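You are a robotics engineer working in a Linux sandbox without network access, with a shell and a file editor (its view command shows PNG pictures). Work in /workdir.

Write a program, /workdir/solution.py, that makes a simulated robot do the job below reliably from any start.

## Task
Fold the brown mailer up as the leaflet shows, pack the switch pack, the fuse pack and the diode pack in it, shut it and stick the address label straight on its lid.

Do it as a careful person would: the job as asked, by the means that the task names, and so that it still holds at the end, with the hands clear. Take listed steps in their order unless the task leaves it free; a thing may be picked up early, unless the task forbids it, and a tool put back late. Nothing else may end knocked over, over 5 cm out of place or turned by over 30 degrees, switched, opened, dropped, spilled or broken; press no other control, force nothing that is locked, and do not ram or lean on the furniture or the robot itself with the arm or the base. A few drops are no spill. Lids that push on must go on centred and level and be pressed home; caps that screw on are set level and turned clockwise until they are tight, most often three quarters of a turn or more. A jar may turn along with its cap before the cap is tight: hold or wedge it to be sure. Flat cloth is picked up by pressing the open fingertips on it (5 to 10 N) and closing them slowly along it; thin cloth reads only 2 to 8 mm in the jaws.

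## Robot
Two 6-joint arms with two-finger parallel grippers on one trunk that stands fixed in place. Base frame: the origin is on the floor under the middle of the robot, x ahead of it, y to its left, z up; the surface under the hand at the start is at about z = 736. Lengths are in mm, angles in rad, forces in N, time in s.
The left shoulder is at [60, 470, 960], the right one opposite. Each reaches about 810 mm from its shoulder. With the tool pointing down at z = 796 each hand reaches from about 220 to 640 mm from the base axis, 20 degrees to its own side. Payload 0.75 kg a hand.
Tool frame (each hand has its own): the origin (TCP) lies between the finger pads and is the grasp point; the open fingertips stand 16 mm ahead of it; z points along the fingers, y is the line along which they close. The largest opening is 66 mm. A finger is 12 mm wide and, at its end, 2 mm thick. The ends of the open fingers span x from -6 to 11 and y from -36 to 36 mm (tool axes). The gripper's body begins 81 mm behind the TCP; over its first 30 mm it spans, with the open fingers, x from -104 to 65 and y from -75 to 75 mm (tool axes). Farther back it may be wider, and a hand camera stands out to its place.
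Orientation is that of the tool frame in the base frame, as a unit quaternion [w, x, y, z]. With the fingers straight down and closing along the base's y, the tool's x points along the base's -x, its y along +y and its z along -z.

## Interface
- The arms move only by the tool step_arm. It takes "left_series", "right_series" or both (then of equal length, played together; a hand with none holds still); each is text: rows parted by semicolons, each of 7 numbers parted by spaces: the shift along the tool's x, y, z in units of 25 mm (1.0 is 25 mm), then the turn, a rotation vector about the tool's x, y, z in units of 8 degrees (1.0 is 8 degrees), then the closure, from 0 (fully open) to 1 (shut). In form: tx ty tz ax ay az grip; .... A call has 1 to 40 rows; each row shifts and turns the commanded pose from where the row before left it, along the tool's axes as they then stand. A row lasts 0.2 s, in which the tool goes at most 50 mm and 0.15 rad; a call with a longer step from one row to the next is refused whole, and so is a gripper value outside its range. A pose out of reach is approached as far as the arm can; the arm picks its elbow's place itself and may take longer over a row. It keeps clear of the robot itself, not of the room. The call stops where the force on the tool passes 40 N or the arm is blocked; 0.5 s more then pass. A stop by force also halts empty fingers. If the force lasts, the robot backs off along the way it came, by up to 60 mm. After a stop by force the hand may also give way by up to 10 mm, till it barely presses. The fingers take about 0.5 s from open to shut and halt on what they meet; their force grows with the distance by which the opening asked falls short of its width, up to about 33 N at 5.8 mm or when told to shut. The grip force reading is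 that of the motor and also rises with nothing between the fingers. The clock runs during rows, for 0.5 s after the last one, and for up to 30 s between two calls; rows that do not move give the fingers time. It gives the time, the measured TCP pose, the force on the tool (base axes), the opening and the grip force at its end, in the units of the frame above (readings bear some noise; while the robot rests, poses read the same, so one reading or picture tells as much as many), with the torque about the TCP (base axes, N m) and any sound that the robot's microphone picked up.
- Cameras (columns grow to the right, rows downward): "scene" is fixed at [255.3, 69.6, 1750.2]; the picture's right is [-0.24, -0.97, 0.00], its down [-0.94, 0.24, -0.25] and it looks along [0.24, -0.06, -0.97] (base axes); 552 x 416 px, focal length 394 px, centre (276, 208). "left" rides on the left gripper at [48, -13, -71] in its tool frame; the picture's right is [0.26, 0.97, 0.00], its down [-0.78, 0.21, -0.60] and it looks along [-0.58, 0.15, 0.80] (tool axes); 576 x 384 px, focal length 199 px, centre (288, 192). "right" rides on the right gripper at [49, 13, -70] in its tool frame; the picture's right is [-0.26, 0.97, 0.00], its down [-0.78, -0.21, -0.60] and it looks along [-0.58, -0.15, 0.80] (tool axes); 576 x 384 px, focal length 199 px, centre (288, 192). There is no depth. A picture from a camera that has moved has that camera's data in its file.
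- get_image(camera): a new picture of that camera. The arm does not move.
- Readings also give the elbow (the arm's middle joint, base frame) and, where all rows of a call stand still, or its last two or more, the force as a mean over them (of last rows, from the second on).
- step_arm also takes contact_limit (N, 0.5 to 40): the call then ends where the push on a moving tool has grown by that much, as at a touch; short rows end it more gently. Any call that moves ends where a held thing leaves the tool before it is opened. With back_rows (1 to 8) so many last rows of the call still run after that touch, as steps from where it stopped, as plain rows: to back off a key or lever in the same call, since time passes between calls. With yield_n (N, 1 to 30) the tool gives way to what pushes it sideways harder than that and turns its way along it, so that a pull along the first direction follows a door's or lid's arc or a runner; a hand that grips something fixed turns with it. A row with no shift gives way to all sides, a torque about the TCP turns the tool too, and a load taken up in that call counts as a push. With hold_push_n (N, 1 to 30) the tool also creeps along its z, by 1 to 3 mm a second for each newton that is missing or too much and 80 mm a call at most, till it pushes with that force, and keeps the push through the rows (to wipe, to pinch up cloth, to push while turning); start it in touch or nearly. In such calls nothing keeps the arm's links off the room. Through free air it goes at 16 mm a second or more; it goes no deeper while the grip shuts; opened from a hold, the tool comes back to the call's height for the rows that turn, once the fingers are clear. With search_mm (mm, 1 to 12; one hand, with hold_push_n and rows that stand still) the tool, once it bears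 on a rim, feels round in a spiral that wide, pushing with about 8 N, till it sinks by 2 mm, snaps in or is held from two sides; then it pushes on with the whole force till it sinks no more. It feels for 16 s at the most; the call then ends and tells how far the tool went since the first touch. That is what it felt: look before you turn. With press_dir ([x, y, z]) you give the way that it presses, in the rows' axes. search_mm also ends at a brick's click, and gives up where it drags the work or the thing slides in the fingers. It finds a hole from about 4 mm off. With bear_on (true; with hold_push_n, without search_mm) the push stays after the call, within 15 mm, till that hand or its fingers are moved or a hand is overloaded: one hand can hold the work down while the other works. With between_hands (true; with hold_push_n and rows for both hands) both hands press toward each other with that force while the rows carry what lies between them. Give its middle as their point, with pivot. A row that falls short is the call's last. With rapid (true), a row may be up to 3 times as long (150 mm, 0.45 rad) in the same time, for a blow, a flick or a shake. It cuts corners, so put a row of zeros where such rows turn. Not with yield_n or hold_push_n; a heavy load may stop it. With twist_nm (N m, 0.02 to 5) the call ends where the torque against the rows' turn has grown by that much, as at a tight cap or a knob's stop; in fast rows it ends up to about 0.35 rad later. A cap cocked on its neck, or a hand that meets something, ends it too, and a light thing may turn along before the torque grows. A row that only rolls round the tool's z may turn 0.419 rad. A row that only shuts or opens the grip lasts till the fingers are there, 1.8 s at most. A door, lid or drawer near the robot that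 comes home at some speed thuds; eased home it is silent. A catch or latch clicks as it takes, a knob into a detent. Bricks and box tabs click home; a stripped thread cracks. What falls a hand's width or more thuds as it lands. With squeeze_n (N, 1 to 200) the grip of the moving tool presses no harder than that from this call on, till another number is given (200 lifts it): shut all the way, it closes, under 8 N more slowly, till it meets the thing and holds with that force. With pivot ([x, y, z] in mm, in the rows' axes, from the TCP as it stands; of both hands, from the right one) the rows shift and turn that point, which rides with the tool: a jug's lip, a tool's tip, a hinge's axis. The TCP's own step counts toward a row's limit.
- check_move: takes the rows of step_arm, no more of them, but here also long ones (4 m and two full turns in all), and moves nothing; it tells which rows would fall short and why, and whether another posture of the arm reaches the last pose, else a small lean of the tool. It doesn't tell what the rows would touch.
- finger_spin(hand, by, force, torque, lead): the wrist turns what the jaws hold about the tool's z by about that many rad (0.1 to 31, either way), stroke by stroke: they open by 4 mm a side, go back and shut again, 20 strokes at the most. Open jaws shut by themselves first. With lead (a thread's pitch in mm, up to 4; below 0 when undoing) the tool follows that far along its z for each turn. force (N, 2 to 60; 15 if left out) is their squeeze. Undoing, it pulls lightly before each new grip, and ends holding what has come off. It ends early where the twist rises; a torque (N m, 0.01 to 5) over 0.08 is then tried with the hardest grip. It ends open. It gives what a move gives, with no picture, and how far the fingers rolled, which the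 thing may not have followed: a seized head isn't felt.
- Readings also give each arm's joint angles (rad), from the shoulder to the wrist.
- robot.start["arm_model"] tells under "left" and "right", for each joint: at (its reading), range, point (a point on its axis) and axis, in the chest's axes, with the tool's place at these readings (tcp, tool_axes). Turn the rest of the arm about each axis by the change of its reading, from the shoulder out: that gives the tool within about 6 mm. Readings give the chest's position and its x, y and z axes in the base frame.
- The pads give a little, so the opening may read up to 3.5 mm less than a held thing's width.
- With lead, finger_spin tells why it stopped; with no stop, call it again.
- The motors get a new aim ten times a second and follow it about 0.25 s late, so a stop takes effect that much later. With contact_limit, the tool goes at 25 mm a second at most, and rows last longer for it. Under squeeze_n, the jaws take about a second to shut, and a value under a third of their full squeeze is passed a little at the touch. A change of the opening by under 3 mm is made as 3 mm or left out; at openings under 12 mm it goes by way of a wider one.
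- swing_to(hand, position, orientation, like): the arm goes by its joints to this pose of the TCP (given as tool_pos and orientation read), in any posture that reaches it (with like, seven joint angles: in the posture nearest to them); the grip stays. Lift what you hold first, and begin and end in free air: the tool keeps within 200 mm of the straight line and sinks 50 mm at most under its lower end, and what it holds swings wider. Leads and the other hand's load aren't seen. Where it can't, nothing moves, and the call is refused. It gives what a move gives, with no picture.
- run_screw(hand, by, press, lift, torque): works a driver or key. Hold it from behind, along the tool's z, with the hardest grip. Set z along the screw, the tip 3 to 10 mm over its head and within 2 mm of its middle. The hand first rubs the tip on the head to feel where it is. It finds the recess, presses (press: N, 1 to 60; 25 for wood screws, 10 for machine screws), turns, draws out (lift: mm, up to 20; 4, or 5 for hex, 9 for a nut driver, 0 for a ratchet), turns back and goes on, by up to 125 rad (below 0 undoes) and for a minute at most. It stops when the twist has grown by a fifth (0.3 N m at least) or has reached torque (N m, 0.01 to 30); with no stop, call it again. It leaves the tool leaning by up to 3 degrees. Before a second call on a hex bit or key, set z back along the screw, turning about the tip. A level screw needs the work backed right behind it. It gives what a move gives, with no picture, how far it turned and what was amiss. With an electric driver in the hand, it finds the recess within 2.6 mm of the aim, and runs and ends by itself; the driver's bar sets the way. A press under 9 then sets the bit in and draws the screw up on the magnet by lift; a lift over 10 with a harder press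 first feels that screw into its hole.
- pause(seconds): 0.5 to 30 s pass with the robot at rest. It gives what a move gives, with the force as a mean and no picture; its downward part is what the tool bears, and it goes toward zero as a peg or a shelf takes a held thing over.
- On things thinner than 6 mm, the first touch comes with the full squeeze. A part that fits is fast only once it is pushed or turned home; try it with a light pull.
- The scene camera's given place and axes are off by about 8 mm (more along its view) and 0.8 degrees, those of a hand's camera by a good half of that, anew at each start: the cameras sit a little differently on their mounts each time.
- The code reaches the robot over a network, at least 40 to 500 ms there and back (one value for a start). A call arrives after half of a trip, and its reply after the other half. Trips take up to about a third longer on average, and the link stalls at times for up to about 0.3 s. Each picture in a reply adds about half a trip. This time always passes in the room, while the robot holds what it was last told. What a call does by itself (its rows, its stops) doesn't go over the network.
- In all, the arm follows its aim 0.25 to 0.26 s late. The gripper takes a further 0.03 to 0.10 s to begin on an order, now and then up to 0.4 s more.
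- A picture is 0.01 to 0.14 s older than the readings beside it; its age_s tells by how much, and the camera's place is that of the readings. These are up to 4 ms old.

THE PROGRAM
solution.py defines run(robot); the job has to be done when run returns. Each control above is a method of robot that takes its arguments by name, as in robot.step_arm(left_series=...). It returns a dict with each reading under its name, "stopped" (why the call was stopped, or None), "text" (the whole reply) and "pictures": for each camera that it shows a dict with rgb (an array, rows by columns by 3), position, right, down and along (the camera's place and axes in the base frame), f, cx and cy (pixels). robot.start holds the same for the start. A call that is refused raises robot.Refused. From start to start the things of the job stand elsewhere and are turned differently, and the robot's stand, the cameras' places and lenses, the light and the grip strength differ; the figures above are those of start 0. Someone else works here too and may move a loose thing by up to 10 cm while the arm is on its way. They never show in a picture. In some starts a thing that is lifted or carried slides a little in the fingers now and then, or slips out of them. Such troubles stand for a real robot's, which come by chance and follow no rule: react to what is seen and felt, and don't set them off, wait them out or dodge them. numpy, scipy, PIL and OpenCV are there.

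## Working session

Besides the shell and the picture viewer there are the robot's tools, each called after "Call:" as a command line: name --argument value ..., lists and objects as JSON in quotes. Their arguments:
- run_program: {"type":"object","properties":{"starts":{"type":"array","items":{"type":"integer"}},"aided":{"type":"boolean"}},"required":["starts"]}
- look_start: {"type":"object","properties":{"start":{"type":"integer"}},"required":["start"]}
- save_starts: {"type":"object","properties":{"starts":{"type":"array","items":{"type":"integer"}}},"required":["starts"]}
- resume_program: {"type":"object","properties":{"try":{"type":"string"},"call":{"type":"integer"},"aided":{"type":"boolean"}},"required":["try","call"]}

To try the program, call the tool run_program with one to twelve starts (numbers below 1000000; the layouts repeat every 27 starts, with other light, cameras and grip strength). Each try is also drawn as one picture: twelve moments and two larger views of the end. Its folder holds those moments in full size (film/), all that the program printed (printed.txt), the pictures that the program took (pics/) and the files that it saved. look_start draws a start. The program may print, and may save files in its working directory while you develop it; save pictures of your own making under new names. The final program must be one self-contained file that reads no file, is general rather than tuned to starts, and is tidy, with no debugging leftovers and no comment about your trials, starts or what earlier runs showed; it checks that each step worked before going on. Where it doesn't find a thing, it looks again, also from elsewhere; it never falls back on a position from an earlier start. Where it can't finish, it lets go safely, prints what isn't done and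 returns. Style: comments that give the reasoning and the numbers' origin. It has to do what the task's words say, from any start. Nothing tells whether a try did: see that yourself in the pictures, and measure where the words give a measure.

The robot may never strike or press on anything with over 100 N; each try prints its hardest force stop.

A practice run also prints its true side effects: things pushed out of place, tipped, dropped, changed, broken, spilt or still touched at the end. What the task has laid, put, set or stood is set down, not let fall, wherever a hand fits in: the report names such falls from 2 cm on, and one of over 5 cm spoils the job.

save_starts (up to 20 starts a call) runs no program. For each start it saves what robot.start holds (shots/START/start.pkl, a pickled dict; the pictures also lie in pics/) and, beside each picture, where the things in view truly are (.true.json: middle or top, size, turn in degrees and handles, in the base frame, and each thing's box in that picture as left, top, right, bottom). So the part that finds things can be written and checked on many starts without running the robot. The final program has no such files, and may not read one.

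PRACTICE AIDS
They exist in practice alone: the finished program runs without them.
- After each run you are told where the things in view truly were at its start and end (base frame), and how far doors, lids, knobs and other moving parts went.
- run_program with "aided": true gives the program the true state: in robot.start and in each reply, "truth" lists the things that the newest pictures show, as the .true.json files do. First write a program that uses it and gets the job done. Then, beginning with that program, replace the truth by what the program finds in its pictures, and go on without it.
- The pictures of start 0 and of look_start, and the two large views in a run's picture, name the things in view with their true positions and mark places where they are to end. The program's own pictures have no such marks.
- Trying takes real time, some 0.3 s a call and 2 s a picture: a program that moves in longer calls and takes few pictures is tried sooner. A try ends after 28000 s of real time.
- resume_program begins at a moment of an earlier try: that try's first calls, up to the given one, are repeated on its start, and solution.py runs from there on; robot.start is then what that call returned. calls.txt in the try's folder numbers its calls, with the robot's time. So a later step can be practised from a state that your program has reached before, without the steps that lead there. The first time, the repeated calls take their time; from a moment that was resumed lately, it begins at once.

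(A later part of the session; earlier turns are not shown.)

Call:
run_program --starts '[1,2,3,4,5,6,7,9]' --aided true

```text
start 1: the program crashed; ended at 318 s after 196 calls; force stops 1, the hardest at 40 N; side effects: none; picture: runs/101_start1/film.png
truly, at the start (base frame, mm): brown mailer middle [408.0, -194.0, 744.0], turned -116.0 degrees; switch pack middle [297.0, 167.0, 751.0], turned -8.0 degrees; brown mailer inside top [412.0, -196.0, 746.0], turned -116.0 degrees; fuse pack middle [301.0, -8.0, 751.0], turned -22.0 degrees; diode pack middle [427.0, 106.0, 751.0], turned -116.0 degrees; address label middle [508.0, 169.0, 818.0], turned -57.0 degrees; brown mailer left front ear middle [379.0, -66.0, 744.0], turned to -0.0 degrees (shut 90.0, open 0.0); brown mailer front wall middle [334.0, -158.0, 744.0], turned to 0.0 degrees (shut 90.0, open 0.0); brown mailer right front ear middle [291.0, -251.0, 744.0], turned to -0.0 degrees (shut 90.0, open 0.0); brown mailer left inner wall middle [488.0, -28.0, 744.0], turned to -0.0 degrees (shut 90.0, open 0.0); label feeder middle [558.0, 202.0, 780.0], turned -57.0 degrees; brown mailer left wall top middle [473.0, -59.0, 744.0], turned to -0.0 degrees (shut 90.0, open 0.0); brown mailer right outer wall middle [359.0, -298.0, 744.0], turned to -0.0 degrees (shut 90.0, open 0.0); brown mailer left outer wall middle [458.0, -90.0, 744.0], turned to -0.0 degrees (shut 90.0, open 0.0); brown mailer right wall top middle [344.0, -329.0, 744.0], turned to -0.0 degrees (shut 90.0, open 0.0); brown mailer right inner wall middle [329.0, -360.0, 744.0], turned to -0.0 degrees (shut 90.0, open 0.0)
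truly, at the end (base frame, mm): brown mailer middle [470.0, -135.0, 744.0], turned -3.0 degrees; switch pack middle [297.0, 167.0, 751.0], turned -8.0 degrees; brown mailer inside top [470.0, -131.0, 746.0], turned -3.0 degrees; fuse pack middle [301.0, -8.0, 751.0], turned -22.0 degrees; diode pack middle [422.0, 169.0, 751.0], turned -89.0 degrees; address label middle [508.0, 169.0, 818.0], turned -57.0 degrees; thumb screw middle [512.0, -589.0, 801.0], turned -82.0 degrees; case cover middle [539.0, -688.0, 802.0], turned -82.0 degrees; brown mailer left front ear middle [363.0, -211.0, 745.0], turned to 0.0 degrees (shut 90.0, open 0.0); grip clip middle [582.0, -646.0, 786.0], turned -82.0 degrees; thumb screw middle [530.0, -730.0, 801.0], turned -82.0 degrees; brown mailer front wall middle [465.0, -218.0, 745.0], turned to 1.1 degrees (shut 90.0, open 0.0); torch body middle [539.0, -688.0, 780.0], turned -82.0 degrees; label feeder middle [558.0, 202.0, 780.0], turned -57.0 degrees; brown mailer left outer wall middle [355.0, -129.0, 744.0], turned to 0.1 degrees (shut 90.0, open 0.0); brown mailer left wall top middle [320.0, -127.0, 745.0], turned to -0.1 degrees (shut 90.0, open 0.0)
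truly, parts that move: brown mailer left front ear turns from 90 (shut) to 0 (open) degrees: -0 at the start, -0 to -0 on the way, 0 at the end; brown mailer front wall turns from 90 (shut) to 0 (open) degrees: 0 at the start, -0.1 to 3.4 on the way, 1.1 at the end; brown mailer right front ear turns from 90 (shut) to 0 (open) degrees: -0 at the start, -0 to -0 on the way, 0 at the end; brown mailer left inner wall turns from 90 (shut) to 0 (open) degrees: -0 at the start, -0 to 0.1 on the way, 0.1 at the end; brown mailer left wall top turns from 90 (shut) to 0 (open) degrees: -0 at the start, -0.1 to -0 on the way, -0.1 at the end; brown mailer right outer wall turns from 90 (shut) to 0 (open) degrees: -0 at the start, -0 to -0 on the way, -0 at the end; brown mailer left outer wall turns from 90 (shut) to 0 (open) degrees: -0 at the start, -0 to 0.9 on the way, 0.1 at the end; brown mailer right wall top turns from 90 (shut) to 0 (open) degrees: -0 at the start, -0 to 0.1 on the way, 0.1 at the end
test

start 2: the program crashed; ended at 1188 s after 604 calls; force stops 0; side effects: none; picture: runs/101_start2/film.png
truly, at the start (base frame, mm): brown mailer middle [334.0, -116.0, 747.0], turned -86.0 degrees; switch pack middle [418.0, 158.0, 754.0], turned 167.0 degrees; brown mailer inside top [338.0, -116.0, 749.0], turned -86.0 degrees; fuse pack middle [510.0, 154.0, 754.0], turned 154.0 degrees; diode pack middle [340.0, 193.0, 754.0], turned -176.0 degrees; address label middle [586.0, 145.0, 821.0], turned -88.0 degrees; brown mailer back wall middle [417.0, -110.0, 747.0], turned to -0.0 degrees (shut 90.0, open 0.0); brown mailer front wall middle [251.0, -123.0, 747.0], turned to 0.0 degrees (shut 90.0, open 0.0); brown mailer left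 outer wall middle [325.0, -2.0, 747.0], turned to -0.0 degrees (shut 90.0, open 0.0); brown mailer left back ear middle [407.0, -8.0, 747.0], turned to 0.0 degrees (shut 90.0, open 0.0); brown mailer left front ear middle [244.0, -21.0, 747.0], turned to -0.0 degrees (shut 90.0, open 0.0); brown mailer left wall top middle [322.0, 33.0, 747.0], turned to -0.0 degrees (shut 90.0, open 0.0); brown mailer right outer wall middle [343.0, -231.0, 747.0], turned to -0.0 degrees (shut 90.0, open 0.0); brown mailer right back ear middle [423.0, -212.0, 747.0], turned to 0.0 degrees (shut 90.0, open 0.0); brown mailer right front ear middle [260.0, -225.0, 747.0], turned to -0.0 degrees (shut 90.0, open 0.0); brown mailer lid middle [498.0, -104.0, 747.0], turned to -0.0 degrees (shut 90.0, open 0.0)
truly, at the end (base frame, mm): brown mailer middle [354.0, 8.0, 799.0], turned -134.0 degrees; brown mailer inside top [355.0, 7.0, 795.0], turned -134.0 degrees; address label middle [586.0, 145.0, 821.0], turned -88.0 degrees; thumb screw middle [322.0, -543.0, 804.0], turned -104.0 degrees; case cover middle [312.0, -645.0, 805.0], turned -104.0 degrees; grip clip middle [367.0, -622.0, 789.0], turned -104.0 degrees; thumb screw middle [288.0, -681.0, 804.0], turned -104.0 degrees; torch body middle [312.0, -645.0, 783.0], turned -104.0 degrees; leaflet middle [591.0, -720.0, 879.0], turned -104.0 degrees; brown mailer right lid wing middle [370.0, -139.0, 747.0], turned to -0.0 degrees (shut 90.0, open 0.0)
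truly, parts that move: brown mailer back wall turns from 90 (shut) to 0 (open) degrees: -0 at the start, -0 to 140.4 on the way, 89.9 at the end; brown mailer front wall turns from 90 (shut) to 0 (open) degrees: 0 at the start, 0 to 135.7 on the way, 89.4 at the end; brown mailer left outer wall turns from 90 (shut) to 0 (open) degrees: -0 at the start, -0.2 to 90.4 on the way, 89.6 at the end; brown mailer left back ear turns from 90 (shut) to 0 (open) degrees: 0 at the start, -1 to 145.4 on the way, 89.4 at the end; brown mailer left front ear turns from 90 (shut) to 0 (open) degrees: -0 at the start, -1.6 to 148.8 on the way, 89.4 at the end; brown mailer left wall top turns from 90 (shut) to 0 (open) degrees: -0 at the start, -0 to 84.6 on the way, 84.6 at the end; brown mailer right outer wall turns from 90 (shut) to 0 (open) degrees: -0 at the start, -0.2 to 90.3 on the way, 89.6 at the end; brown mailer right back ear turns from 90 (shut) to 0 (open) degrees: 0 at the start, -8.6 to 139.2 on the way, 89.4 at the end
test

start 3: the program crashed; ended at 906 s after 442 calls; force stops 0; side effects: none; picture: runs/101_start3/film.png
truly, at the start (base frame, mm): brown mailer middle [373.0, -90.0, 737.0], turned 127.0 degrees; switch pack middle [294.0, 248.0, 743.0], turned -71.0 degrees; brown mailer inside top [370.0, -92.0, 738.0], turned 127.0 degrees; fuse pack middle [308.0, 144.0, 743.0], turned -93.0 degrees; diode pack middle [429.0, 169.0, 743.0], turned 143.0 degrees; address label middle [493.0, 155.0, 811.0], turned -92.0 degrees; label feeder middle [553.0, 153.0, 773.0], turned -92.0 degrees; brown mailer right outer wall middle [304.0, 2.0, 737.0], turned to -0.0 degrees (shut 90.0, open 0.0); brown mailer right back ear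 middle [246.0, -57.0, 737.0], turned to 0.0 degrees (shut 90.0, open 0.0); brown mailer right wall top middle [283.0, 30.0, 737.0], turned to -0.0 degrees (shut 90.0, open 0.0); brown mailer right inner wall middle [262.0, 57.0, 737.0], turned to -0.0 degrees (shut 90.0, open 0.0); brown mailer back wall middle [307.0, -140.0, 737.0], turned to -0.0 degrees (shut 90.0, open 0.0); brown mailer right front ear middle [376.0, 41.0, 737.0], turned to -0.0 degrees (shut 90.0, open 0.0); brown mailer right lid wing middle [185.0, -113.0, 737.0], turned to 0.0 degrees (shut 90.0, open 0.0); brown mailer front wall middle [439.0, -40.0, 737.0], turned to 0.0 degrees (shut 90.0, open 0.0); brown mailer lid middle [242.0, -189.0, 737.0], turned to -0.0 degrees (shut 90.0, open 0.0)
truly, at the end (base frame, mm): brown mailer middle [299.0, -2.0, 737.0], turned 110.0 degrees; switch pack middle [304.0, -30.0, 746.0], turned 20.0 degrees; brown mailer inside top [295.0, -4.0, 738.0], turned 110.0 degrees; fuse pack middle [266.0, 148.0, 743.0], turned -91.0 degrees; diode pack middle [430.0, 169.0, 743.0], turned 143.0 degrees; address label middle [493.0, 155.0, 811.0], turned -92.0 degrees; thumb screw middle [301.0, -537.0, 794.0], turned -99.0 degrees; grip clip middle [351.0, -612.0, 779.0], turned -99.0 degrees; case cover middle [299.0, -640.0, 795.0], turned -99.0 degrees; thumb screw middle [278.0, -677.0, 794.0], turned -99.0 degrees; torch body middle [299.0, -640.0, 772.0], turned -99.0 degrees; leaflet middle [583.0, -692.0, 868.0], turned -99.0 degrees; brown mailer left lid wing middle [283.0, -110.0, 850.0], turned to -1.2 degrees (shut 90.0, open 0.0); brown mailer right lid wing middle [217.0, 69.0, 850.0], turned to 0.1 degrees (shut 90.0, open 0.0)
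truly, parts that move: brown mailer right outer wall turns from 90 (shut) to 0 (open) degrees: -0 at the start, -0 to 90.4 on the way, 89.6 at the end; brown mailer right back ear turns from 90 (shut) to 0 (open) degrees: 0 at the start, -1 to 143.9 on the way, 89.4 at the end; brown mailer right wall top turns from 90 (shut) to 0 (open) degrees: -0 at the start, -0 to 142.2 on the way, 87.9 at the end; brown mailer right inner wall turns from 90 (shut) to 0 (open) degrees: -0 at the start, -0 to 98.7 on the way, 91.5 at the end; brown mailer back wall turns from 90 (shut) to 0 (open) degrees: -0 at the start, -0 to 137.9 on the way, 90 at the end; brown mailer right front ear turns from 90 (shut) to 0 (open) degrees: -0 at the start, -1.6 to 127.5 on the way, 89.4 at the end; brown mailer right lid wing turns from 90 (shut) to 0 (open) degrees: 0 at the start, -0.1 to 0.1 on the way, 0.1 at the end; brown mailer front wall turns from 90 (shut) to 0 (open) degrees: 0 at the start, -0.1 to 135.7 on the way, 89.3 at the end
test

start 4: the program crashed; ended at 333 s after 196 calls; force stops 0; side effects: none; picture: runs/101_start4/film.png
truly, at the start (base frame, mm): brown mailer middle [550.0, -93.0, 747.0], turned -41.0 degrees; switch pack middle [308.0, 115.0, 753.0], turned 121.0 degrees; brown mailer inside top [552.0, -90.0, 748.0], turned -41.0 degrees; fuse pack middle [647.0, 206.0, 753.0], turned -130.0 degrees; diode pack middle [406.0, 197.0, 753.0], turned -25.0 degrees; address label middle [521.0, 258.0, 821.0], turned -44.0 degrees; brown mailer left front ear middle [419.0, -88.0, 747.0], turned to -0.0 degrees (shut 90.0, open 0.0); brown mailer left wall top middle [436.0, 5.0, 747.0], turned to -0.0 degrees (shut 90.0, open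 0.0); brown mailer left inner wall middle [410.0, 27.0, 747.0], turned to -0.0 degrees (shut 90.0, open 0.0); brown mailer left outer wall middle [462.0, -18.0, 747.0], turned to -0.0 degrees (shut 90.0, open 0.0); brown mailer front wall middle [496.0, -155.0, 747.0], turned to 0.0 degrees (shut 90.0, open 0.0); label feeder middle [563.0, 301.0, 783.0], turned -44.0 degrees; brown mailer left back ear middle [525.0, 36.0, 747.0], turned to 0.0 degrees (shut 90.0, open 0.0); brown mailer right front ear middle [574.0, -221.0, 747.0], turned to -0.0 degrees (shut 90.0, open 0.0); brown mailer back wall middle [604.0, -30.0, 747.0], turned to -0.0 degrees (shut 90.0, open 0.0); brown mailer left lid wing middle [584.0, 94.0, 747.0], turned to 0.0 degrees (shut 90.0, open 0.0)
truly, at the end (base frame, mm): brown mailer middle [576.0, -113.0, 776.0], turned 21.0 degrees; switch pack middle [308.0, 115.0, 753.0], turned 121.0 degrees; brown mailer inside top [574.0, -109.0, 775.0], turned 21.0 degrees; fuse pack middle [647.0, 206.0, 753.0], turned -130.0 degrees; diode pack middle [406.0, 197.0, 753.0], turned -25.0 degrees; address label middle [521.0, 258.0, 821.0], turned -44.0 degrees; label feeder middle [563.0, 301.0, 783.0], turned -44.0 degrees; brown mailer left front ear middle [491.0, -180.0, 834.0], turned to -0.9 degrees (shut 90.0, open 0.0); brown mailer left inner wall middle [404.0, -178.0, 776.0], turned to -0.0 degrees (shut 90.0, open 0.0); brown mailer left wall top middle [436.0, -166.0, 776.0], turned to 0.1 degrees (shut 90.0, open 0.0); brown mailer left outer wall middle [468.0, -154.0, 776.0], turned to -0.0 degrees (shut 90.0, open 0.0)
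truly, parts that move: brown mailer left front ear turns from 90 (shut) to 0 (open) degrees: -0 at the start, -0.9 to -0 on the way, -0.9 at the end; brown mailer left wall top turns from 90 (shut) to 0 (open) degrees: -0 at the start, -0 to 0.2 on the way, 0.1 at the end; brown mailer left inner wall turns from 90 (shut) to 0 (open) degrees: -0 at the start, -0 to -0 on the way, -0 at the end; brown mailer left outer wall turns from 90 (shut) to 0 (open) degrees: -0 at the start, -0 to 1.3 on the way, -0 at the end; brown mailer front wall turns from 90 (shut) to 0 (open) degrees: 0 at the start, -0.3 to 134.7 on the way, 75.8 at the end; brown mailer left back ear turns from 90 (shut) to 0 (open) degrees: 0 at the start, 0 to 1.2 on the way, 1.2 at the end; brown mailer right front ear turns from 90 (shut) to 0 (open) degrees: -0 at the start, -0.9 to -0 on the way, -0.9 at the end; brown mailer back wall turns from 90 (shut) to 0 (open) degrees: -0 at the start, -0 to 39.2 on the way, 33.9 at the end
test

start 5: the program crashed; ended at 1258 s after 682 calls; force stops 0; side effects: none; picture: runs/101_start5/film.png
truly, at the start (base frame, mm): brown mailer middle [483.0, -221.0, 749.0], turned -131.0 degrees; switch pack middle [357.0, 49.0, 756.0], turned 148.0 degrees; brown mailer inside top [486.0, -223.0, 751.0], turned -131.0 degrees; fuse pack middle [453.0, 124.0, 756.0], turned 171.0 degrees; diode pack middle [320.0, 213.0, 756.0], turned -158.0 degrees; address label middle [577.0, 152.0, 823.0], turned -78.0 degrees; brown mailer right front ear middle [355.0, -245.0, 749.0], turned to -0.0 degrees (shut 90.0, open 0.0); brown mailer front wall middle [421.0, -167.0, 749.0], turned to 0.0 degrees (shut 90.0, open 0.0); brown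 mailer right outer wall middle [408.0, -308.0, 749.0], turned to -0.0 degrees (shut 90.0, open 0.0); brown mailer right wall top middle [386.0, -334.0, 749.0], turned to -0.0 degrees (shut 90.0, open 0.0); brown mailer right inner wall middle [364.0, -360.0, 749.0], turned to -0.0 degrees (shut 90.0, open 0.0); brown mailer left front ear middle [488.0, -90.0, 749.0], turned to -0.0 degrees (shut 90.0, open 0.0); brown mailer right back ear middle [478.0, -352.0, 749.0], turned to 0.0 degrees (shut 90.0, open 0.0); brown mailer back wall middle [546.0, -275.0, 749.0], turned to -0.0 degrees (shut 90.0, open 0.0); brown mailer left outer wall middle [558.0, -133.0, 749.0], turned to -0.0 degrees (shut 90.0, open 0.0); brown mailer left wall top middle [581.0, -107.0, 749.0], turned to -0.0 degrees (shut 90.0, open 0.0)
truly, at the end (base frame, mm): brown mailer middle [400.0, -33.0, 749.0], turned -131.0 degrees; switch pack middle [426.0, -6.0, 759.0], turned -35.0 degrees; brown mailer inside top [403.0, -36.0, 751.0], turned -131.0 degrees; fuse pack middle [405.0, -35.0, 759.0], turned -35.0 degrees; diode pack middle [313.0, 211.0, 766.0], turned -164.0 degrees; address label middle [577.0, 152.0, 823.0], turned -78.0 degrees; thumb screw middle [514.0, -593.0, 806.0], turned -87.0 degrees; case cover middle [534.0, -694.0, 807.0], turned -87.0 degrees; brown mailer right lid wing middle [377.0, -139.0, 862.0], turned to 0.0 degrees (shut 90.0, open 0.0); thumb screw middle [522.0, -735.0, 806.0], turned -87.0 degrees; grip clip middle [579.0, -655.0, 791.0], turned -87.0 degrees; torch body middle [534.0, -694.0, 784.0], turned -87.0 degrees; brown mailer tuck flap middle [440.0, -67.0, 940.0], turned to 0.0 degrees (shut 90.0, open 0.0); brown mailer right wall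 top middle [348.0, -94.0, 813.0], turned to 82.1 degrees (shut 90.0, open 0.0); brown mailer lid middle [439.0, -67.0, 862.0], turned to -0.1 degrees (shut 90.0, open 0.0); brown mailer right outer wall middle [346.0, -97.0, 781.0], turned to 89.6 degrees (shut 90.0, open 0.0)
truly, parts that move: brown mailer right front ear turns from 90 (shut) to 0 (open) degrees: -0 at the start, -1.2 to 136.6 on the way, 89.4 at the end; brown mailer front wall turns from 90 (shut) to 0 (open) degrees: 0 at the start, -0.1 to 135.1 on the way, 89.2 at the end; brown mailer right outer wall turns from 90 (shut) to 0 (open) degrees: -0 at the start, -0 to 90.4 on the way, 89.6 at the end; brown mailer right wall top turns from 90 (shut) to 0 (open) degrees: -0 at the start, -0.1 to 121.8 on the way, 82.1 at the end; brown mailer right inner wall turns from 90 (shut) to 0 (open) degrees: -0 at the start, -2.2 to 101.8 on the way, 97.2 at the end; brown mailer left front ear turns from 90 (shut) to 0 (open) degrees: -0 at the start, -1.2 to 133.9 on the way, 89.4 at the end; brown mailer right back ear turns from 90 (shut) to 0 (open) degrees: 0 at the start, -6.7 to 145.7 on the way, 89.5 at the end; brown mailer back wall turns from 90 (shut) to 0 (open) degrees: -0 at the start, -0 to 139.4 on the way, 89.9 at the end
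test

start 6: the program crashed; ended at 1651 s after 789 calls; force stops 0; side effects: none; picture: runs/101_start6/film.png
truly, at the start (base frame, mm): brown mailer middle [338.0, -195.0, 736.0], turned -117.0 degrees; switch pack middle [288.0, 94.0, 742.0], turned 85.0 degrees; brown mailer inside top [341.0, -197.0, 737.0], turned -117.0 degrees; fuse pack middle [426.0, 105.0, 742.0], turned 38.0 degrees; diode pack middle [302.0, 19.0, 742.0], turned -14.0 degrees; address label middle [504.0, 43.0, 810.0], turned -66.0 degrees; brown mailer back wall middle [411.0, -233.0, 736.0], turned to -0.0 degrees (shut 90.0, open 0.0); brown mailer left inner wall middle [422.0, -32.0, 736.0], turned to -0.0 degrees (shut 90.0, open 0.0); brown mailer lid middle [484.0, -271.0, 736.0], turned to -0.0 degrees (shut 90.0, open 0.0); brown mailer left front ear middle [313.0, -67.0, 736.0], turned to -0.0 degrees (shut 90.0, open 0.0); brown mailer right back ear middle [363.0, -324.0, 736.0], turned to 0.0 degrees (shut 90.0, open 0.0); brown mailer left wall top middle [407.0, -62.0, 736.0], turned to -0.0 degrees (shut 90.0, open 0.0); brown mailer right lid wing middle [440.0, -355.0, 736.0], turned to 0.0 degrees (shut 90.0, open 0.0); label feeder middle [559.0, 68.0, 772.0], turned -66.0 degrees; brown mailer left back ear middle [457.0, -142.0, 736.0], turned to 0.0 degrees (shut 90.0, open 0.0); brown mailer left outer wall middle [391.0, -93.0, 736.0], turned to -0.0 degrees (shut 90.0, open 0.0)
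truly, at the end (base frame, mm): address label middle [401.0, -181.0, 798.0], turned -123.0 degrees; brown mailer right wall top middle [365.0, -233.0, 799.0], turned to 83.7 degrees (shut 90.0, open 0.0); thumb screw middle [425.0, -698.0, 793.0], turned -93.0 degrees; brown mailer right outer wall middle [363.0, -236.0, 768.0], turned to 89.6 degrees (shut 90.0, open 0.0); brown mailer right lid wing middle [371.0, -227.0, 774.0], turned to 91.0 degrees (shut 90.0, open 0.0); brown mailer right inner wall middle [367.0, -230.0, 769.0], turned to 95.6 degrees (shut 90.0, open 0.0); brown mailer lid middle [412.0, -168.0, 797.0], turned to 91.5 degrees (shut 90.0, open 0.0); brown mailer back wall middle [453.0, -198.0, 768.0], turned to 91.1 degrees (shut 90.0, open 0.0); case cover middle [435.0, -800.0, 794.0], turned -93.0 degrees; brown mailer tuck flap middle [372.0, -140.0, 766.0], turned to 88.1 degrees (shut 90.0, open 0.0); grip clip middle [484.0, -767.0, 778.0], turned -93.0 degrees; brown mailer front wall middle [369.0, -138.0, 767.0], turned to 89.3 degrees (shut 90.0, open 0.0); thumb screw middle [418.0, -839.0, 793.0], turned -93.0 degrees; brown mailer left wall top middle [458.0, -103.0, 799.0], turned to 88.3 degrees (shut 90.0, open 0.0)
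truly, parts that move: brown mailer back wall turns from 90 (shut) to 0 (open) degrees: -0 at the start, -0 to 138.8 on the way, 91.1 at the end; brown mailer left inner wall turns from 90 (shut) to 0 (open) degrees: -0 at the start, -0 to 99.7 on the way, 91 at the end; brown mailer lid turns from 90 (shut) to 0 (open) degrees: -0 at the start, -1.5 to 91.5 on the way, 91.5 at the end; brown mailer left front ear turns from 90 (shut) to 0 (open) degrees: -0 at the start, -2.7 to 146.4 on the way, 89.4 at the end; brown mailer right back ear turns from 90 (shut) to 0 (open) degrees: 0 at the start, -6.1 to 143.2 on the way, 89.5 at the end; brown mailer left wall top turns from 90 (shut) to 0 (open) degrees: -0 at the start, -0.1 to 88.3 on the way, 88.3 at the end; brown mailer right lid wing turns from 90 (shut) to 0 (open) degrees: 0 at the start, -0.1 to 160.8 on the way, 91 at the end; brown mailer left back ear turns from 90 (shut) to 0 (open) degrees: 0 at the start, -0.9 to 143.4 on the way, 89.5 at the end
test

start 7: the program crashed; ended at 379 s after 200 calls; force stops 2, the hardest at 41 N; side effects: none; picture: runs/101_start7/film.png
truly, at the start (base frame, mm): brown mailer middle [351.0, -141.0, 742.0], turned -96.0 degrees; switch pack middle [277.0, 38.0, 749.0], turned -58.0 degrees; brown mailer inside top [355.0, -141.0, 744.0], turned -96.0 degrees; fuse pack middle [323.0, 204.0, 749.0], turned -1.0 degrees; diode pack middle [436.0, 105.0, 749.0], turned -26.0 degrees; address label middle [576.0, 47.0, 816.0], turned -91.0 degrees; brown mailer right outer wall middle [339.0, -255.0, 742.0], turned to -0.0 degrees (shut 90.0, open 0.0); brown mailer right back ear middle [422.0, -252.0, 742.0], turned to 0.0 degrees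 (shut 90.0, open 0.0); brown mailer right wall top middle [336.0, -290.0, 742.0], turned to -0.0 degrees (shut 90.0, open 0.0); brown mailer back wall middle [434.0, -150.0, 742.0], turned to -0.0 degrees (shut 90.0, open 0.0); brown mailer right front ear middle [259.0, -234.0, 742.0], turned to -0.0 degrees (shut 90.0, open 0.0); brown mailer front wall middle [269.0, -132.0, 742.0], turned to 0.0 degrees (shut 90.0, open 0.0); brown mailer right inner wall middle [332.0, -324.0, 742.0], turned to -0.0 degrees (shut 90.0, open 0.0); brown mailer left inner wall middle [371.0, 42.0, 742.0], turned to -0.0 degrees (shut 90.0, open 0.0); brown mailer right lid wing middle [505.0, -253.0, 742.0], turned to 0.0 degrees (shut 90.0, open 0.0); brown mailer lid middle [515.0, -158.0, 742.0], turned to -0.0 degrees (shut 90.0, open 0.0)
truly, at the end (base frame, mm): brown mailer middle [439.0, -214.0, 749.0], turned 0.0 degrees; switch pack middle [276.0, 39.0, 749.0], turned -59.0 degrees; brown mailer inside top [439.0, -210.0, 750.0], turned 0.0 degrees; fuse pack middle [323.0, 204.0, 749.0], turned -1.0 degrees; diode pack middle [436.0, 105.0, 749.0], turned -26.0 degrees; address label middle [576.0, 47.0, 816.0], turned -91.0 degrees; thumb screw middle [417.0, -625.0, 799.0], turned -95.0 degrees; brown mailer left front ear middle [336.0, -295.0, 761.0], turned to 0.1 degrees (shut 90.0, open 0.0); brown mailer front wall middle [439.0, -296.0, 761.0], turned to 0.7 degrees (shut 90.0, open 0.0); case cover middle [423.0, -728.0, 800.0], turned -95.0 degrees; grip clip middle [474.0, -696.0, 784.0], turned -95.0 degrees; thumb screw middle [405.0, -766.0, 799.0], turned -95.0 degrees; brown mailer left outer wall middle [324.0, -214.0, 750.0], turned to 1.1 degrees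 (shut 90.0, open 0.0); brown mailer left wall top middle [289.0, -214.0, 751.0], turned to -0.1 degrees (shut 90.0, open 0.0); brown mailer right front ear middle [541.0, -296.0, 761.0], turned to -0.0 degrees (shut 90.0, open 0.0); brown mailer left inner wall middle [255.0, -213.0, 751.0], turned to 0.1 degrees (shut 90.0, open 0.0)
truly, parts that move: brown mailer right outer wall turns from 90 (shut) to 0 (open) degrees: -0 at the start, -0 to 0.7 on the way, 0.7 at the end; brown mailer right back ear turns from 90 (shut) to 0 (open) degrees: 0 at the start, 0 to 0 on the way, 0 at the end; brown mailer right wall top turns from 90 (shut) to 0 (open) degrees: -0 at the start, -0 to -0 on the way, -0 at the end; brown mailer back wall turns from 90 (shut) to 0 (open) degrees: -0 at the start, -0 to 7.6 on the way, 7.6 at the end; brown mailer right front ear turns from 90 (shut) to 0 (open) degrees: -0 at the start, -0 to -0 on the way, -0 at the end; brown mailer front wall turns from 90 (shut) to 0 (open) degrees: 0 at the start, -0.2 to 0.7 on the way, 0.7 at the end; brown mailer right inner wall turns from 90 (shut) to 0 (open) degrees: -0 at the start, -0 to -0 on the way, 0 at the end; brown mailer left inner wall turns from 90 (shut) to 0 (open) degrees: -0 at the start, -0 to 0.1 on the way, 0.1 at the end
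test

start 9: the program crashed; ended at 1475 s after 740 calls; force stops 1, the hardest at 40 N; side effects: none; picture: runs/101_start9/film.png
truly, at the start (base frame, mm): brown mailer middle [306.0, -177.0, 746.0], turned 157.0 degrees; switch pack middle [328.0, 151.0, 752.0], turned 160.0 degrees; brown mailer inside top [305.0, -181.0, 747.0], turned 157.0 degrees; fuse pack middle [473.0, 103.0, 752.0], turned -43.0 degrees; diode pack middle [314.0, 56.0, 752.0], turned 131.0 degrees; address label middle [513.0, 63.0, 820.0], turned -107.0 degrees; brown mailer left front ear middle [433.0, -143.0, 746.0], turned to -0.0 degrees (shut 90.0, open 0.0); brown mailer left outer wall middle [412.0, -223.0, 746.0], turned to -0.0 degrees (shut 90.0, open 0.0); brown mailer front wall middle [339.0, -102.0, 746.0], turned to 0.0 degrees (shut 90.0, open 0.0); brown mailer left wall top middle [444.0, -237.0, 746.0], turned to -0.0 degrees (shut 90.0, open 0.0); brown mailer left inner wall middle [475.0, -250.0, 746.0], turned to -0.0 degrees (shut 90.0, open 0.0); brown mailer left back ear middle [368.0, -293.0, 746.0], turned to 0.0 degrees (shut 90.0, open 0.0); brown mailer back wall middle [273.0, -254.0, 746.0], turned to -0.0 degrees (shut 90.0, open 0.0); brown mailer right front ear middle [245.0, -62.0, 746.0], turned to -0.0 degrees (shut 90.0, open 0.0); brown mailer right outer wall middle [201.0, -132.0, 746.0], turned to -0.0 degrees (shut 90.0, open 0.0); brown mailer left lid wing middle [328.0, -366.0, 746.0], turned to 0.0 degrees (shut 90.0, open 0.0)
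truly, at the end (base frame, mm): address label middle [513.0, 63.0, 820.0], turned -107.0 degrees; thumb screw middle [239.0, -654.0, 803.0], turned -104.0 degrees; brown mailer right wall top middle [324.0, -204.0, 810.0], turned to 81.9 degrees (shut 90.0, open 0.0); grip clip middle [283.0, -733.0, 788.0], turned -104.0 degrees; brown mailer right lid wing middle [328.0, -196.0, 795.0], turned to 90.6 degrees (shut 90.0, open 0.0); brown mailer right outer wall middle [321.0, -206.0, 778.0], turned to 89.6 degrees (shut 90.0, open 0.0); brown mailer right inner wall middle [326.0, -201.0, 779.0], turned to 97.4 degrees (shut 90.0, open 0.0); case cover middle [228.0, -756.0, 804.0], turned -104.0 degrees; brown mailer lid middle [386.0, -154.0, 817.0], turned to 79.4 degrees (shut 90.0, open 0.0); brown mailer back wall middle [418.0, -192.0, 778.0], turned to 91.0 degrees (shut 90.0, open 0.0); torch body middle [228.0, -756.0, 781.0], turned -104.0 degrees; brown mailer tuck flap middle [355.0, -115.0, 798.0], turned to 98.5 degrees (shut 90.0, open 0.0); brown mailer front wall middle [353.0, -113.0, 777.0], turned to 89.2 degrees (shut 90.0, open 0.0); leaflet middle [683.0, -291.0, 877.0], turned -103.0 degrees; brown mailer left wall top middle [447.0, -102.0, 809.0], turned to 92.1 degrees (shut 90.0, open 0.0); leaflet middle [507.0, -833.0, 877.0], turned -104.0 degrees
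truly, parts that move: brown mailer left front ear turns from 90 (shut) to 0 (open) degrees: -0 at the start, -2.1 to 139.3 on the way, 89.5 at the end; brown mailer left outer wall turns from 90 (shut) to 0 (open) degrees: -0 at the start, -0 to 89.6 on the way, 89.6 at the end; brown mailer front wall turns from 90 (shut) to 0 (open) degrees: 0 at the start, 0 to 136.1 on the way, 89.2 at the end; brown mailer left wall top turns from 90 (shut) to 0 (open) degrees: -0 at the start, -0.1 to 127.3 on the way, 92.1 at the end; brown mailer left inner wall turns from 90 (shut) to 0 (open) degrees: -0 at the start, -0 to 97.6 on the way, 87.3 at the end; brown mailer left back ear turns from 90 (shut) to 0 (open) degrees: 0 at the start, -1 to 142.6 on the way, 89.5 at the end; brown mailer back wall turns from 90 (shut) to 0 (open) degrees: -0 at the start, -0 to 139.7 on the way, 91 at the end; brown mailer right front ear turns from 90 (shut) to 0 (open) degrees: -0 at the start, -2.1 to 126.7 on the way, 89.5 at the end
test
```

```bash
cd /workdir; W=110 ./j.sh
```

```text
== 101_start1
51 117s scatter 0.5362373140887892 (411.5,-194.0)/-115.7 743.2292051983685 M[408, -194, 744]/-116/0 
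181 285s STOP stopped in row 31 (left hand): the force on the tool passed its limit at 40 N (the readings are 
51 tip blank up D D D D D @162 -> F3 B84 tip84
183 287s SETBACK a move was cut short (stopped in row 31 (left hand): the force on the tool passed ).
186 tip blank up -> 
186 295s SETBACK there is no place on the table where the arms can do this.
188 tip blank up -> 
188 300s SETBACK there is no place on the table where the arms can do this.
190 tip blank up -> 
190 304s SETBACK there is no place on the table where the arms can do this.
192 tip blank up -> 
192 309s SETBACK there is no place on the table where the arms can do this.
194 tip blank up -> 
194 313s SETBACK there is no place on the table where the arms can do this.
196 318s work:2359 < main:2514 < run:2456 GiveUp('6 tries to tip the blank up have failed')
== 101_start2
52 110s scatter 0.5328283852348547 (330.2,-116.4)/-85.7 746.2336465116314 M[334, -116, 747]/-86/0 
52 tip blank up D D D @129 -> B38 tip38
148 fold front wall t @160 -> F81 tip0
171 fold back wall t @185 -> B48
208 fold back wall t @221 -> B64 LFe1
249 fold back wall t @264 -> B82
290 fold right back ear @297 -> B75 RBe83
314 crease right wall top @318 -> Rt51
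336 fold right front ear @340 -> RFe88
364 set right side up @368 -> Ro40 Rt74
413 803s   >> heard: click
387 roll right side in t @400 -> F88 B87 RBe89 Ro90 Rt85 Ri95
420 fold left back ear @424 -> F91 B90 LBe86
441 crease left wall top @445 -> Lt54
463 fold left front ear @467 -> LFe94
500 963s   >> heard: click
484 roll left side in @488 -> LBe89 LFe89 Lo90 Lt85 Li95
524 1020s pick_up switch pack L@[0,0,-7] az-0 el75 r0 f180 w38.8
533 1040s find switch pack (-27.3,3.3)/89.5 [-31,2,11]/90/0
507 switch pack t @528
542 1058s pick_up fuse pack L@[0,0,-10] az-0 el65 r180 f0 w31.0
545 1066s reposition (509.4,144.1)/156.0
554 1085s pick_up fuse pack L@[7,0,-7] az-0 el75 r0 f180 w31.0
563 1105s find fuse pack (-1.7,3.3)/89.5 [-4,2,11]/-90/0
533 fuse pack @558
570 1119s pick_up diode pack L@[-14,0,-7] az-0 el67 r0 f180 w34.8
578 1132s find diode pack (34.6,2.7)/91.5 [32,2,11]/-89/0
563 diode pack @573
578 fold right wing t -> tip89
592 1166s SETBACK the mailer has moved.
594 fold right wing -> 
594 1170s SETBACK there is no place on the table where the arms can do this.
596 fold right wing -> 
596 1174s SETBACK there is no place on the table where the arms can do this.
598 fold right wing -> 
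598 1177s SETBACK there is no place on the table where the arms can do this.
600 fold right wing -> 
600 1181s SETBACK there is no place on the table where the arms can do this.
602 fold right wing -> 
602 1185s SETBACK there is no place on the table where the arms can do this.
604 1188s work:2359 < main:2514 < run:2456 GiveUp('6 tries to fold the right wing have failed')
== 101_start3
52 116s scatter 0.5636088865764078 (375.0,-88.4)/127.1 734.8472636998087 M[373, -90, 737]/127/0 
52 tip blank up D D D @117 -> B36 tip37
138 fold front wall t @150 -> F81 tip0
162 fold back wall t @176 -> B80
197 fold right back ear t @210 -> B72 RBe86
227 crease right wall top @231 -> Rt51
249 fold right front ear @253 -> RFe89
270 set right side up @275 -> Ro39 Rt75
309 638s   >> heard: click
294 roll right side in @298 -> F88 B84 RBe89 Ro90 Rt83 Ri96
316 fold left back ear @320 -> F91 B90 LBe85
337 crease left wall top @341 -> Lt53
359 fold left front ear @363 -> LFe94
396 817s   >> heard: click
380 roll left side in @384 -> Rt88 Ri92 LBe89 LFe89 Lo90 Lt83 Li96
418 868s pick_up switch pack L@[0,0,-7] az180 el75 r0 f0 w38.9
426 884s find switch pack (-28.0,4.0)/89.5 [-29,6,11]/90/0
402 switch pack t @421
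426 fuse pack
428 888s SETBACK the fuse pack is not where it was.
434 896s find fuse pack (152.8,-24.8)/-20.2 [151,-23,8]/-21/0
430 fuse pack
434 fuse pack
434 896s SETBACK the fuse pack is out of reach.
436 fuse pack
436 899s SETBACK the fuse pack is out of reach.
438 fuse pack
438 901s SETBACK the fuse pack is out of reach.
440 fuse pack
440 904s SETBACK the fuse pack is out of reach.
442 906s work:2359 < main:2514 < run:2456 GiveUp('6 tries to pack the fuse pack have failed')
== 101_start4
51 104s scatter 0.49898653691801664 (551.7,-88.5)/-40.2 745.0026934792168 M[550, -93, 747]/-41/0 
51 tip blank up D D @99 -> 
118 tip blank up d D @151 -> B37 tip37
170 fold front wall @173 -> F76 B34 tip34
184 fold back wall -> 
184 312s SETBACK there is no place on the table where the arms can do this.
186 fold back wall -> 
186 319s SETBACK there is no place on the table where the arms can do this.
188 fold back wall -> 
188 322s SETBACK there is no place on the table where the arms can do this.
190 fold back wall -> 
190 324s SETBACK there is no place on the table where the arms can do this.
192 fold back wall -> 
192 328s SETBACK there is no place on the table where the arms can do this.
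194 fold back wall -> 
194 330s SETBACK there is no place on the table where the arms can do this.
196 333s work:2359 < main:2514 < run:2456 GiveUp('6 tries to fold the back wall have failed')
== 101_start5
53 109s scatter 0.5011185269984869 (481.6,-224.6)/-131.2 747.748282103409 M[483, -221, 749]/-131/0 
53 tip blank up d D D D D D @188 -> B36 tip37
209 fold front wall @212 -> F80 tip0
223 fold back wall t @236 -> B81
256 fold right back ear t @270 -> B72 RBe87
288 crease right wall top @292 -> Rt51
312 fold right front ear @316 -> RFe92
334 set right side up @338 -> Ro37 Rt66
375 621s   >> heard: click
358 roll right side in @362 -> F88 B86 RBe89 RFe89 Ro90 Rt81 Ri99
380 fold left back ear @384 -> F91 B90 LBe85
402 crease left wall top @406 -> Lt50
424 fold left front ear @428 -> LFe90
471 788s   >> heard: click
446 roll left side in t @459 -> LBe90 Lo90 Lt81 Li98
478 switch pack t
499 850s SETBACK the switch pack is not where it was.
505 860s find switch pack (39.5,-171.6)/140.8 [39,-174,8]/-42/0
501 switch pack
512 875s pick_up switch pack L@[-7,0,-7] az-0 el71 r0 f180 w39.0
523 895s find switch pack (-29.3,1.3)/89.0 [-31,-2,11]/90/0
505 switch pack @515
523 fuse pack
525 904s SETBACK the fuse pack is not where it was.
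531 912s find fuse pack (-105.0,-208.3)/131.3 [-107,-213,8]/-48/0
527 fuse pack
541 929s pick_up fuse pack L@[7,0,-7] az-0 el75 r0 f180 w32.5
566 973s find fuse pack (-1.7,4.0)/95.5 [-5,2,11]/-84/0
531 fuse pack @544
566 diode pack
568 980s SETBACK the diode pack is not where it was.
570 diode pack
588 1020s SETBACK the diode pack is not in sight.
590 diode pack
613 1086s SETBACK the diode pack is not in sight.
615 diode pack
637 1146s SETBACK the diode pack is not in sight.
639 diode pack
657 1192s SETBACK the diode pack is not in sight.
659 diode pack
680 1253s SETBACK the diode pack is not in sight.
682 1258s work:2359 < main:2514 < run:2456 GiveUp('6 tries to pack the diode pack have failed')
== 101_start6
52 137s scatter 0.5004851760685934 (337.5,-197.4)/-117.4 734.3462412568784 M[338, -195, 736]/-117/0 
52 tip blank up D D D D D D D D D @239 -> B36 tip36
258 fold front wall t @270 -> F81 tip0
282 fold back wall t @295 -> B81
329 628s   >> left hand out of reach, approached as far as the arm can: row 4 (row 4: the arm would meet the r
317 fold right back ear t -> 
331 630s SETBACK a move was cut short (out of reach).
333 fold right back ear @338 -> B74 RBe85
357 crease right wall top @361 -> Rt50
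383 fold right front ear @387 -> RFe91
404 set right side up @408 -> Ro39 Rt70
458 897s   >> heard: click
433 roll right side in t @448 -> F88 B88 RBe89 Ro90 Rt83 Ri96
465 fold left back ear @469 -> LBe85
488 crease left wall top @492 -> Lt46
510 fold left front ear @514 -> LFe93
551 1084s   >> heard: click
532 roll left side in @536 -> LBe90 LFe90 Lo90 Lt82 Li97
578 1142s pick_up switch pack R@[0,0,-7] az180 el75 r0 f0 w38.8
587 1158s find switch pack (-28.0,2.7)/89.5 [-26,3,11]/89/0
558 switch pack t @581
603 1204s pick_up fuse pack L@[7,0,-7] az180 el67 r0 f0 w31.0
617 1232s find fuse pack (-1.7,4.7)/90.0 [-1,2,11]/90/0
587 fuse pack t @606
633 1276s pick_up diode pack R@[7,0,-7] az180 el71 r0 f0 w35.0
642 1291s find diode pack (35.3,2.0)/90.0 [36,-1,11]/-89/0
617 diode pack t @636
642 fold right wing t -> 
656 1330s SETBACK the mailer has moved.
659 fold right wing @663 -> Rw91
680 fold left wing @685 -> Lw90
702 crease tuck flap t @714 -> tuck43
723 shut lid @727 -> lid91 tuck88 Lt88 Li91
753 1556s pick_up label L@[-8,-13,63] az-150 el13 r270 f0 w0.3
778 1607s find label (19.3,-0.0)/-1.0 [17,-2,65]/-2/3
745 label @781
789 1651s DONE 1891s real
== 101_start7
51 120s scatter 0.5817010449034383 (353.6,-141.0)/-96.3 740.0403261306144 M[351, -141, 742]/-96/0 
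164 297s STOP stopped in row 12 (right hand): the force on the tool passed its limit at 40 N (the readings are
51 tip blank up D D D D D @152 -> B5
166 299s SETBACK a move was cut short (stopped in row 12 (right hand): the force on the tool passed).
186 346s STOP stopped in row 12 (right hand): the force on the tool passed its limit at 41 N (the readings are
170 tip blank up @174 -> 
188 349s SETBACK a move was cut short (stopped in row 12 (right hand): the force on the tool passed).
192 tip blank up -> 
192 360s SETBACK there is no place on the table where the arms can do this.
194 tip blank up -> 
194 365s SETBACK there is no place on the table where the arms can do this.
196 tip blank up -> 
196 369s SETBACK there is no place on the table where the arms can do this.
198 tip blank up -> 
198 374s SETBACK there is no place on the table where the arms can do this.
200 378s work:2359 < main:2514 < run:2456 GiveUp('6 tries to tip the blank up have failed')
== 101_start9
51 112s scatter 0.49316407094751163 (309.0,-177.2)/156.4 745.1526013040859 M[306, -177, 746]/157/0 
51 tip blank up D D D D D @153 -> F16 B35 tip35
175 fold front wall t @187 -> F81 tip0
198 fold back wall t @211 -> B81
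232 fold right back ear t @248 -> B74 RBe86
265 crease right wall top @269 -> Rt54
287 fold right front ear @291 -> RFe87
310 set right side up -> Rt34 Ri-2
314 600s SETBACK the mailer has moved.
318 set right side up @322 -> Ro38 Rt2
367 719s STOP stopped in row 18 (left hand): the force on the tool passed its limit at 40 N (the readings are 
341 roll right side in t @357 -> B88 lid4 RBe89 RFe89 Ro89 Rt82 Ri87 Rw14 Lw16
369 721s SETBACK a move was cut short (stopped in row 18 (left hand): the force on the tool passed ).
372 roll right side in t @386 -> B82 RBe89 RFe89 Ro90 Rt74 Ri105 Lw3
412 816s   >> heard: click
404 press right side home @407 -> F88 B88 Rt82 Ri97
417 fold left back ear @421 -> F91 LBe85
438 crease left wall top @442 -> Lt50
459 fold left front ear @463 -> LFe93
506 984s STOP stopped in row 25 (right hand): the held thing left the tool; the commanded pose is now the meas
509 996s   >> heard: click
489 roll left side in @493 -> LBe90 LFe89 Lo90 Lt82 Li98
539 1056s pick_up switch pack L@[7,0,-7] az180 el71 r0 f0 w39.0
547 1072s find switch pack (-28.0,2.0)/90.5 [-25,2,10]/-90/0
516 switch pack t @542
554 1090s pick_up fuse pack L@[0,0,-10] az-0 el65 r180 f0 w30.9
557 1099s reposition (437.2,81.8)/154.6
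564 1117s pick_up fuse pack L@[7,0,-7] az-0 el75 r0 f180 w30.9
581 1162s find fuse pack (-2.3,2.0)/89.5 [1,3,10]/90/0
547 fuse pack @568
588 1176s pick_up diode pack L@[-7,0,-7] az-0 el71 r0 f180 w34.8
597 1198s find diode pack (34.0,2.7)/91.0 [37,2,10]/-89/0
581 diode pack @592
597 fold right wing t @617 -> Rw91
646 fold left wing @650 -> Lw91
680 crease tuck flap t @694 -> tuck46
709 shut lid @713 -> lid79 tuck98 Lt92 Li87
730 shut lid -> 
730 1456s SETBACK there is no place on the table where the arms can do this.
732 shut lid -> 
732 1463s SETBACK there is no place on the table where the arms can do this.
734 shut lid -> 
734 1466s SETBACK there is no place on the table where the arms can do this.
736 shut lid -> 
736 1469s SETBACK there is no place on the table where the arms can do this.
738 shut lid -> 
738 1472s SETBACK there is no place on the table where the arms can do this.
740 1475s work:2359 < main:2514 < run:2456 GiveUp('6 tries to shut the lid have failed')
```

```bash
cd /workdir
grep -e engage runs/101_start{1,7,4}/log.txt | cut -c6-200; python3 dev/tr4.py 101_start1 168 186 | cut -c1-200; echo;  python3 dev/tr4.py 101_start7 158 168 | cut -c1-200; echo; python3 dev/tr4.py 101_start4 105 115 | cut -c1-200
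```

```text
101_start1/log.txt:162 248s engage R@[-50,-114,1] az-78 el0 r90 f66 L@[-60,78,3] az90 el43 r135 f0
101_start7/log.txt:152 268s engage R@[-25,-114,1] az-78 el0 r90 f66 L@[-60,78,3] az90 el43 r135 f0
101_start7/log.txt:174 318s engage R@[-50,-114,1] az-78 el0 r90 f66 L@[-60,78,3] az90 el43 r135 f0
101_start4/log.txt:99 157s engage R@[-25,-114,1] az-102 el0 r90 f66 L@[-60,78,3] az90 el43 r135 f0
101_start4/log.txt:151 237s engage R@[-50,-114,1] az-90 el0 r90 f74 L@[-60,78,3] az90 el43 r225 f0
101_start4/log.txt:173 278s engage R@[-55,-94,2] az-115 el0 r90 f0
168 M-4,0,1/0/0 l -64,75,14 e-1,0,2 f12,-14,-9 w0 r -51,-98,53 e0,0,0 f12,4,-7 w66
169 M-4,0,1/0/0 l -63,76,10 e-1,1,-2 f-12,14,6 w0 r -51,-98,53 e0,0,0 f13,3,-7 w66
170 M-4,0,1/0/0 l -63,75,10 e0,0,-2 f-7,7,5 w0 r -51,-98,53 e0,0,0 f12,4,-7 w66
171 M-4,0,1/0/0 l -63,76,6 e-1,1,0 f-8,10,17 w0 r -51,-98,53 e0,0,0 f12,3,-7 w66
172 M-4,0,1/0/0 l -63,76,6 e-1,1,0 f9,-6,14 w0 r -51,-98,53 e0,0,0 f13,3,-6 w66
175 M-4,1,1/0/0 l -64,76,6 e-1,1,0 f9,-7,13 w0 r -52,-98,52 e-1,-1,-2 f-13,-2,3 w66
176 M-4,1,1/0/0 l -64,76,6 e-1,1,0 f10,-8,14 w0 r -53,-90,20 e2,-1,-1 f3,0,4 w66
177 M-4,1,1/0/0 l -64,76,6 e-1,1,0 f8,-7,14 w0 r -55,-90,20 e0,0,-1 f12,2,-7 w66
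178 M-4,1,1/0/0 l -64,76,6 e-1,1,0 f9,-7,14 w0 r -55,-89,16 e-1,-1,1 f-6,-4,8 w66
179 M-4,1,1/0/0 l -64,76,6 e-1,1,0 f-4,6,16 w0 r -55,-89,16 e-1,-1,0 f-4,-2,1 w66
180 M-2,4,5/1/4 l -64,77,6 e-1,1,0 f-4,6,16 w0 r -55,-90,60 e-6,-26,-71 f3,1,4 w66 B4
181 M-3,59,56/1/86 l -63,76,9 e0,0,3 f-4,3,1 w0 r -52,76,171 e-2,139,41 f9,5,0 w66 F3 B83 lid3 tip86
182 M-3,59,55/1/85 l -63,76,9 e0,0,3 f-1,1,6 w0 r -52,74,171 e-2,137,40 f9,4,-1 w66
183 M-3,59,54/1/84 l -63,76,8 e0,0,2 f0,-1,4 w0 r -52,73,169 e-3,137,38 f-1,-1,3 w66
184 M-4,82,59/1/69 l -61,91,47 e2,0,0 f13,-14,-8 w0 r -52,73,167 e0,0,-1 f0,1,3 w66 B64 lid3 tip69
185 M-10,64,1/-2/0 F1 tip0

159 M-2,1,3/0/0 l -64,75,6 e-2,-1,0 f2,1,15 w0 r -25,-98,54 e0,-1,0 f-11,-2,2 w66
160 M-2,1,3/0/0 l -64,75,6 e-2,-1,0 f3,0,15 w0 r -29,-90,20 e1,0,0 f3,0,4 w66
161 M-2,1,3/0/0 l -64,75,6 e-2,-1,0 f3,0,15 w0 r -30,-90,16 e-1,-2,1 f-11,-7,14 w66
162 M-2,1,3/0/0 l -64,75,6 e-2,-1,0 f1,1,16 w0 r -30,-90,16 e-1,-2,0 f2,-1,-3 w66
163 M0,5,6/2/4 l -64,75,6 e-2,-1,0 f2,2,16 w0 r -29,-90,60 e-4,-27,-71 f2,1,4 w66 B4
164 M0,5,7/2/5 l -64,75,6 e-2,-1,0 f-3,5,2 w0 r -28,-97,25 e-3,-34,-106 f-2,3,1 w65
165 M0,5,7/2/5 l -64,75,7 e-2,-1,0 f-2,2,6 w0 r -28,-98,25 e-3,-34,-106 f-3,4,1 w65
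166 M0,5,7/2/5 l -64,75,7 e-2,-1,0 f-2,3,6 w0 r -28,-98,25 e-3,-34,-106 f1,0,7 w65
167 M0,5,7/2/5 l -64,88,48 e0,-2,2 f11,-15,-8 w0 r -28,-98,25 e0,0,0 f0,0,7 w65
168 M0,5,7/2/5 l -64,88,48 e0,-2,2 f11,-15,-9 w0 r -25,-110,65 e-1,0,0 f-1,1,-8 w66

106 M-3,-4,2/-0/0 l -66,76,6 e-4,0,0 f-4,9,17 w0 r -25,-97,53 e-1,1,-1 f-6,0,2 w66
107 M-3,-4,2/-0/0 l -66,76,6 e-4,0,0 f-5,8,17 w0 r -19,-90,20 e2,0,-1 f-12,-2,4 w66
108 M-3,-4,2/-0/0 l -66,76,6 e-4,0,0 f4,-1,15 w0 r -19,-89,16 e1,-1,1 f-4,-3,8 w66
109 M-3,-4,2/-0/0 l -66,75,6 e-4,-1,0 f5,-1,14 w0 r -19,-89,16 e1,-1,0 f4,0,0 w66
110 M-1,0,2/1/0 l -66,75,6 e-4,-1,0 f4,-1,14 w0 r -20,-89,59 e5,-26,-72 f4,1,4 w66
111 M0,3,2/3/0 l -67,74,6 e-4,-2,0 f-2,7,16 w0 r -21,-46,101 e4,17,-30 f4,1,4 w66
112 M0,3,2/3/0 l -67,74,6 e-4,-2,0 f-3,7,15 w0 r -25,-64,130 e1,-1,-1 f17,3,-4 w66
113 M0,3,2/3/0 l -67,89,47 e0,0,2 f13,-15,-7 w0 r -25,-64,130 e1,-1,-1 f16,4,-5 w66
114 M0,3,2/3/0 l -67,89,47 e0,0,2 f12,-15,-8 w0 r -56,37,165 e1,0,-2 f-3,-2,2 w66
115 M0,3,2/3/0 l -14,151,135 e0,1,2 f13,-13,-4 w66 r -56,37,165 e1,0,-2 f-4,-3,2 w66
```

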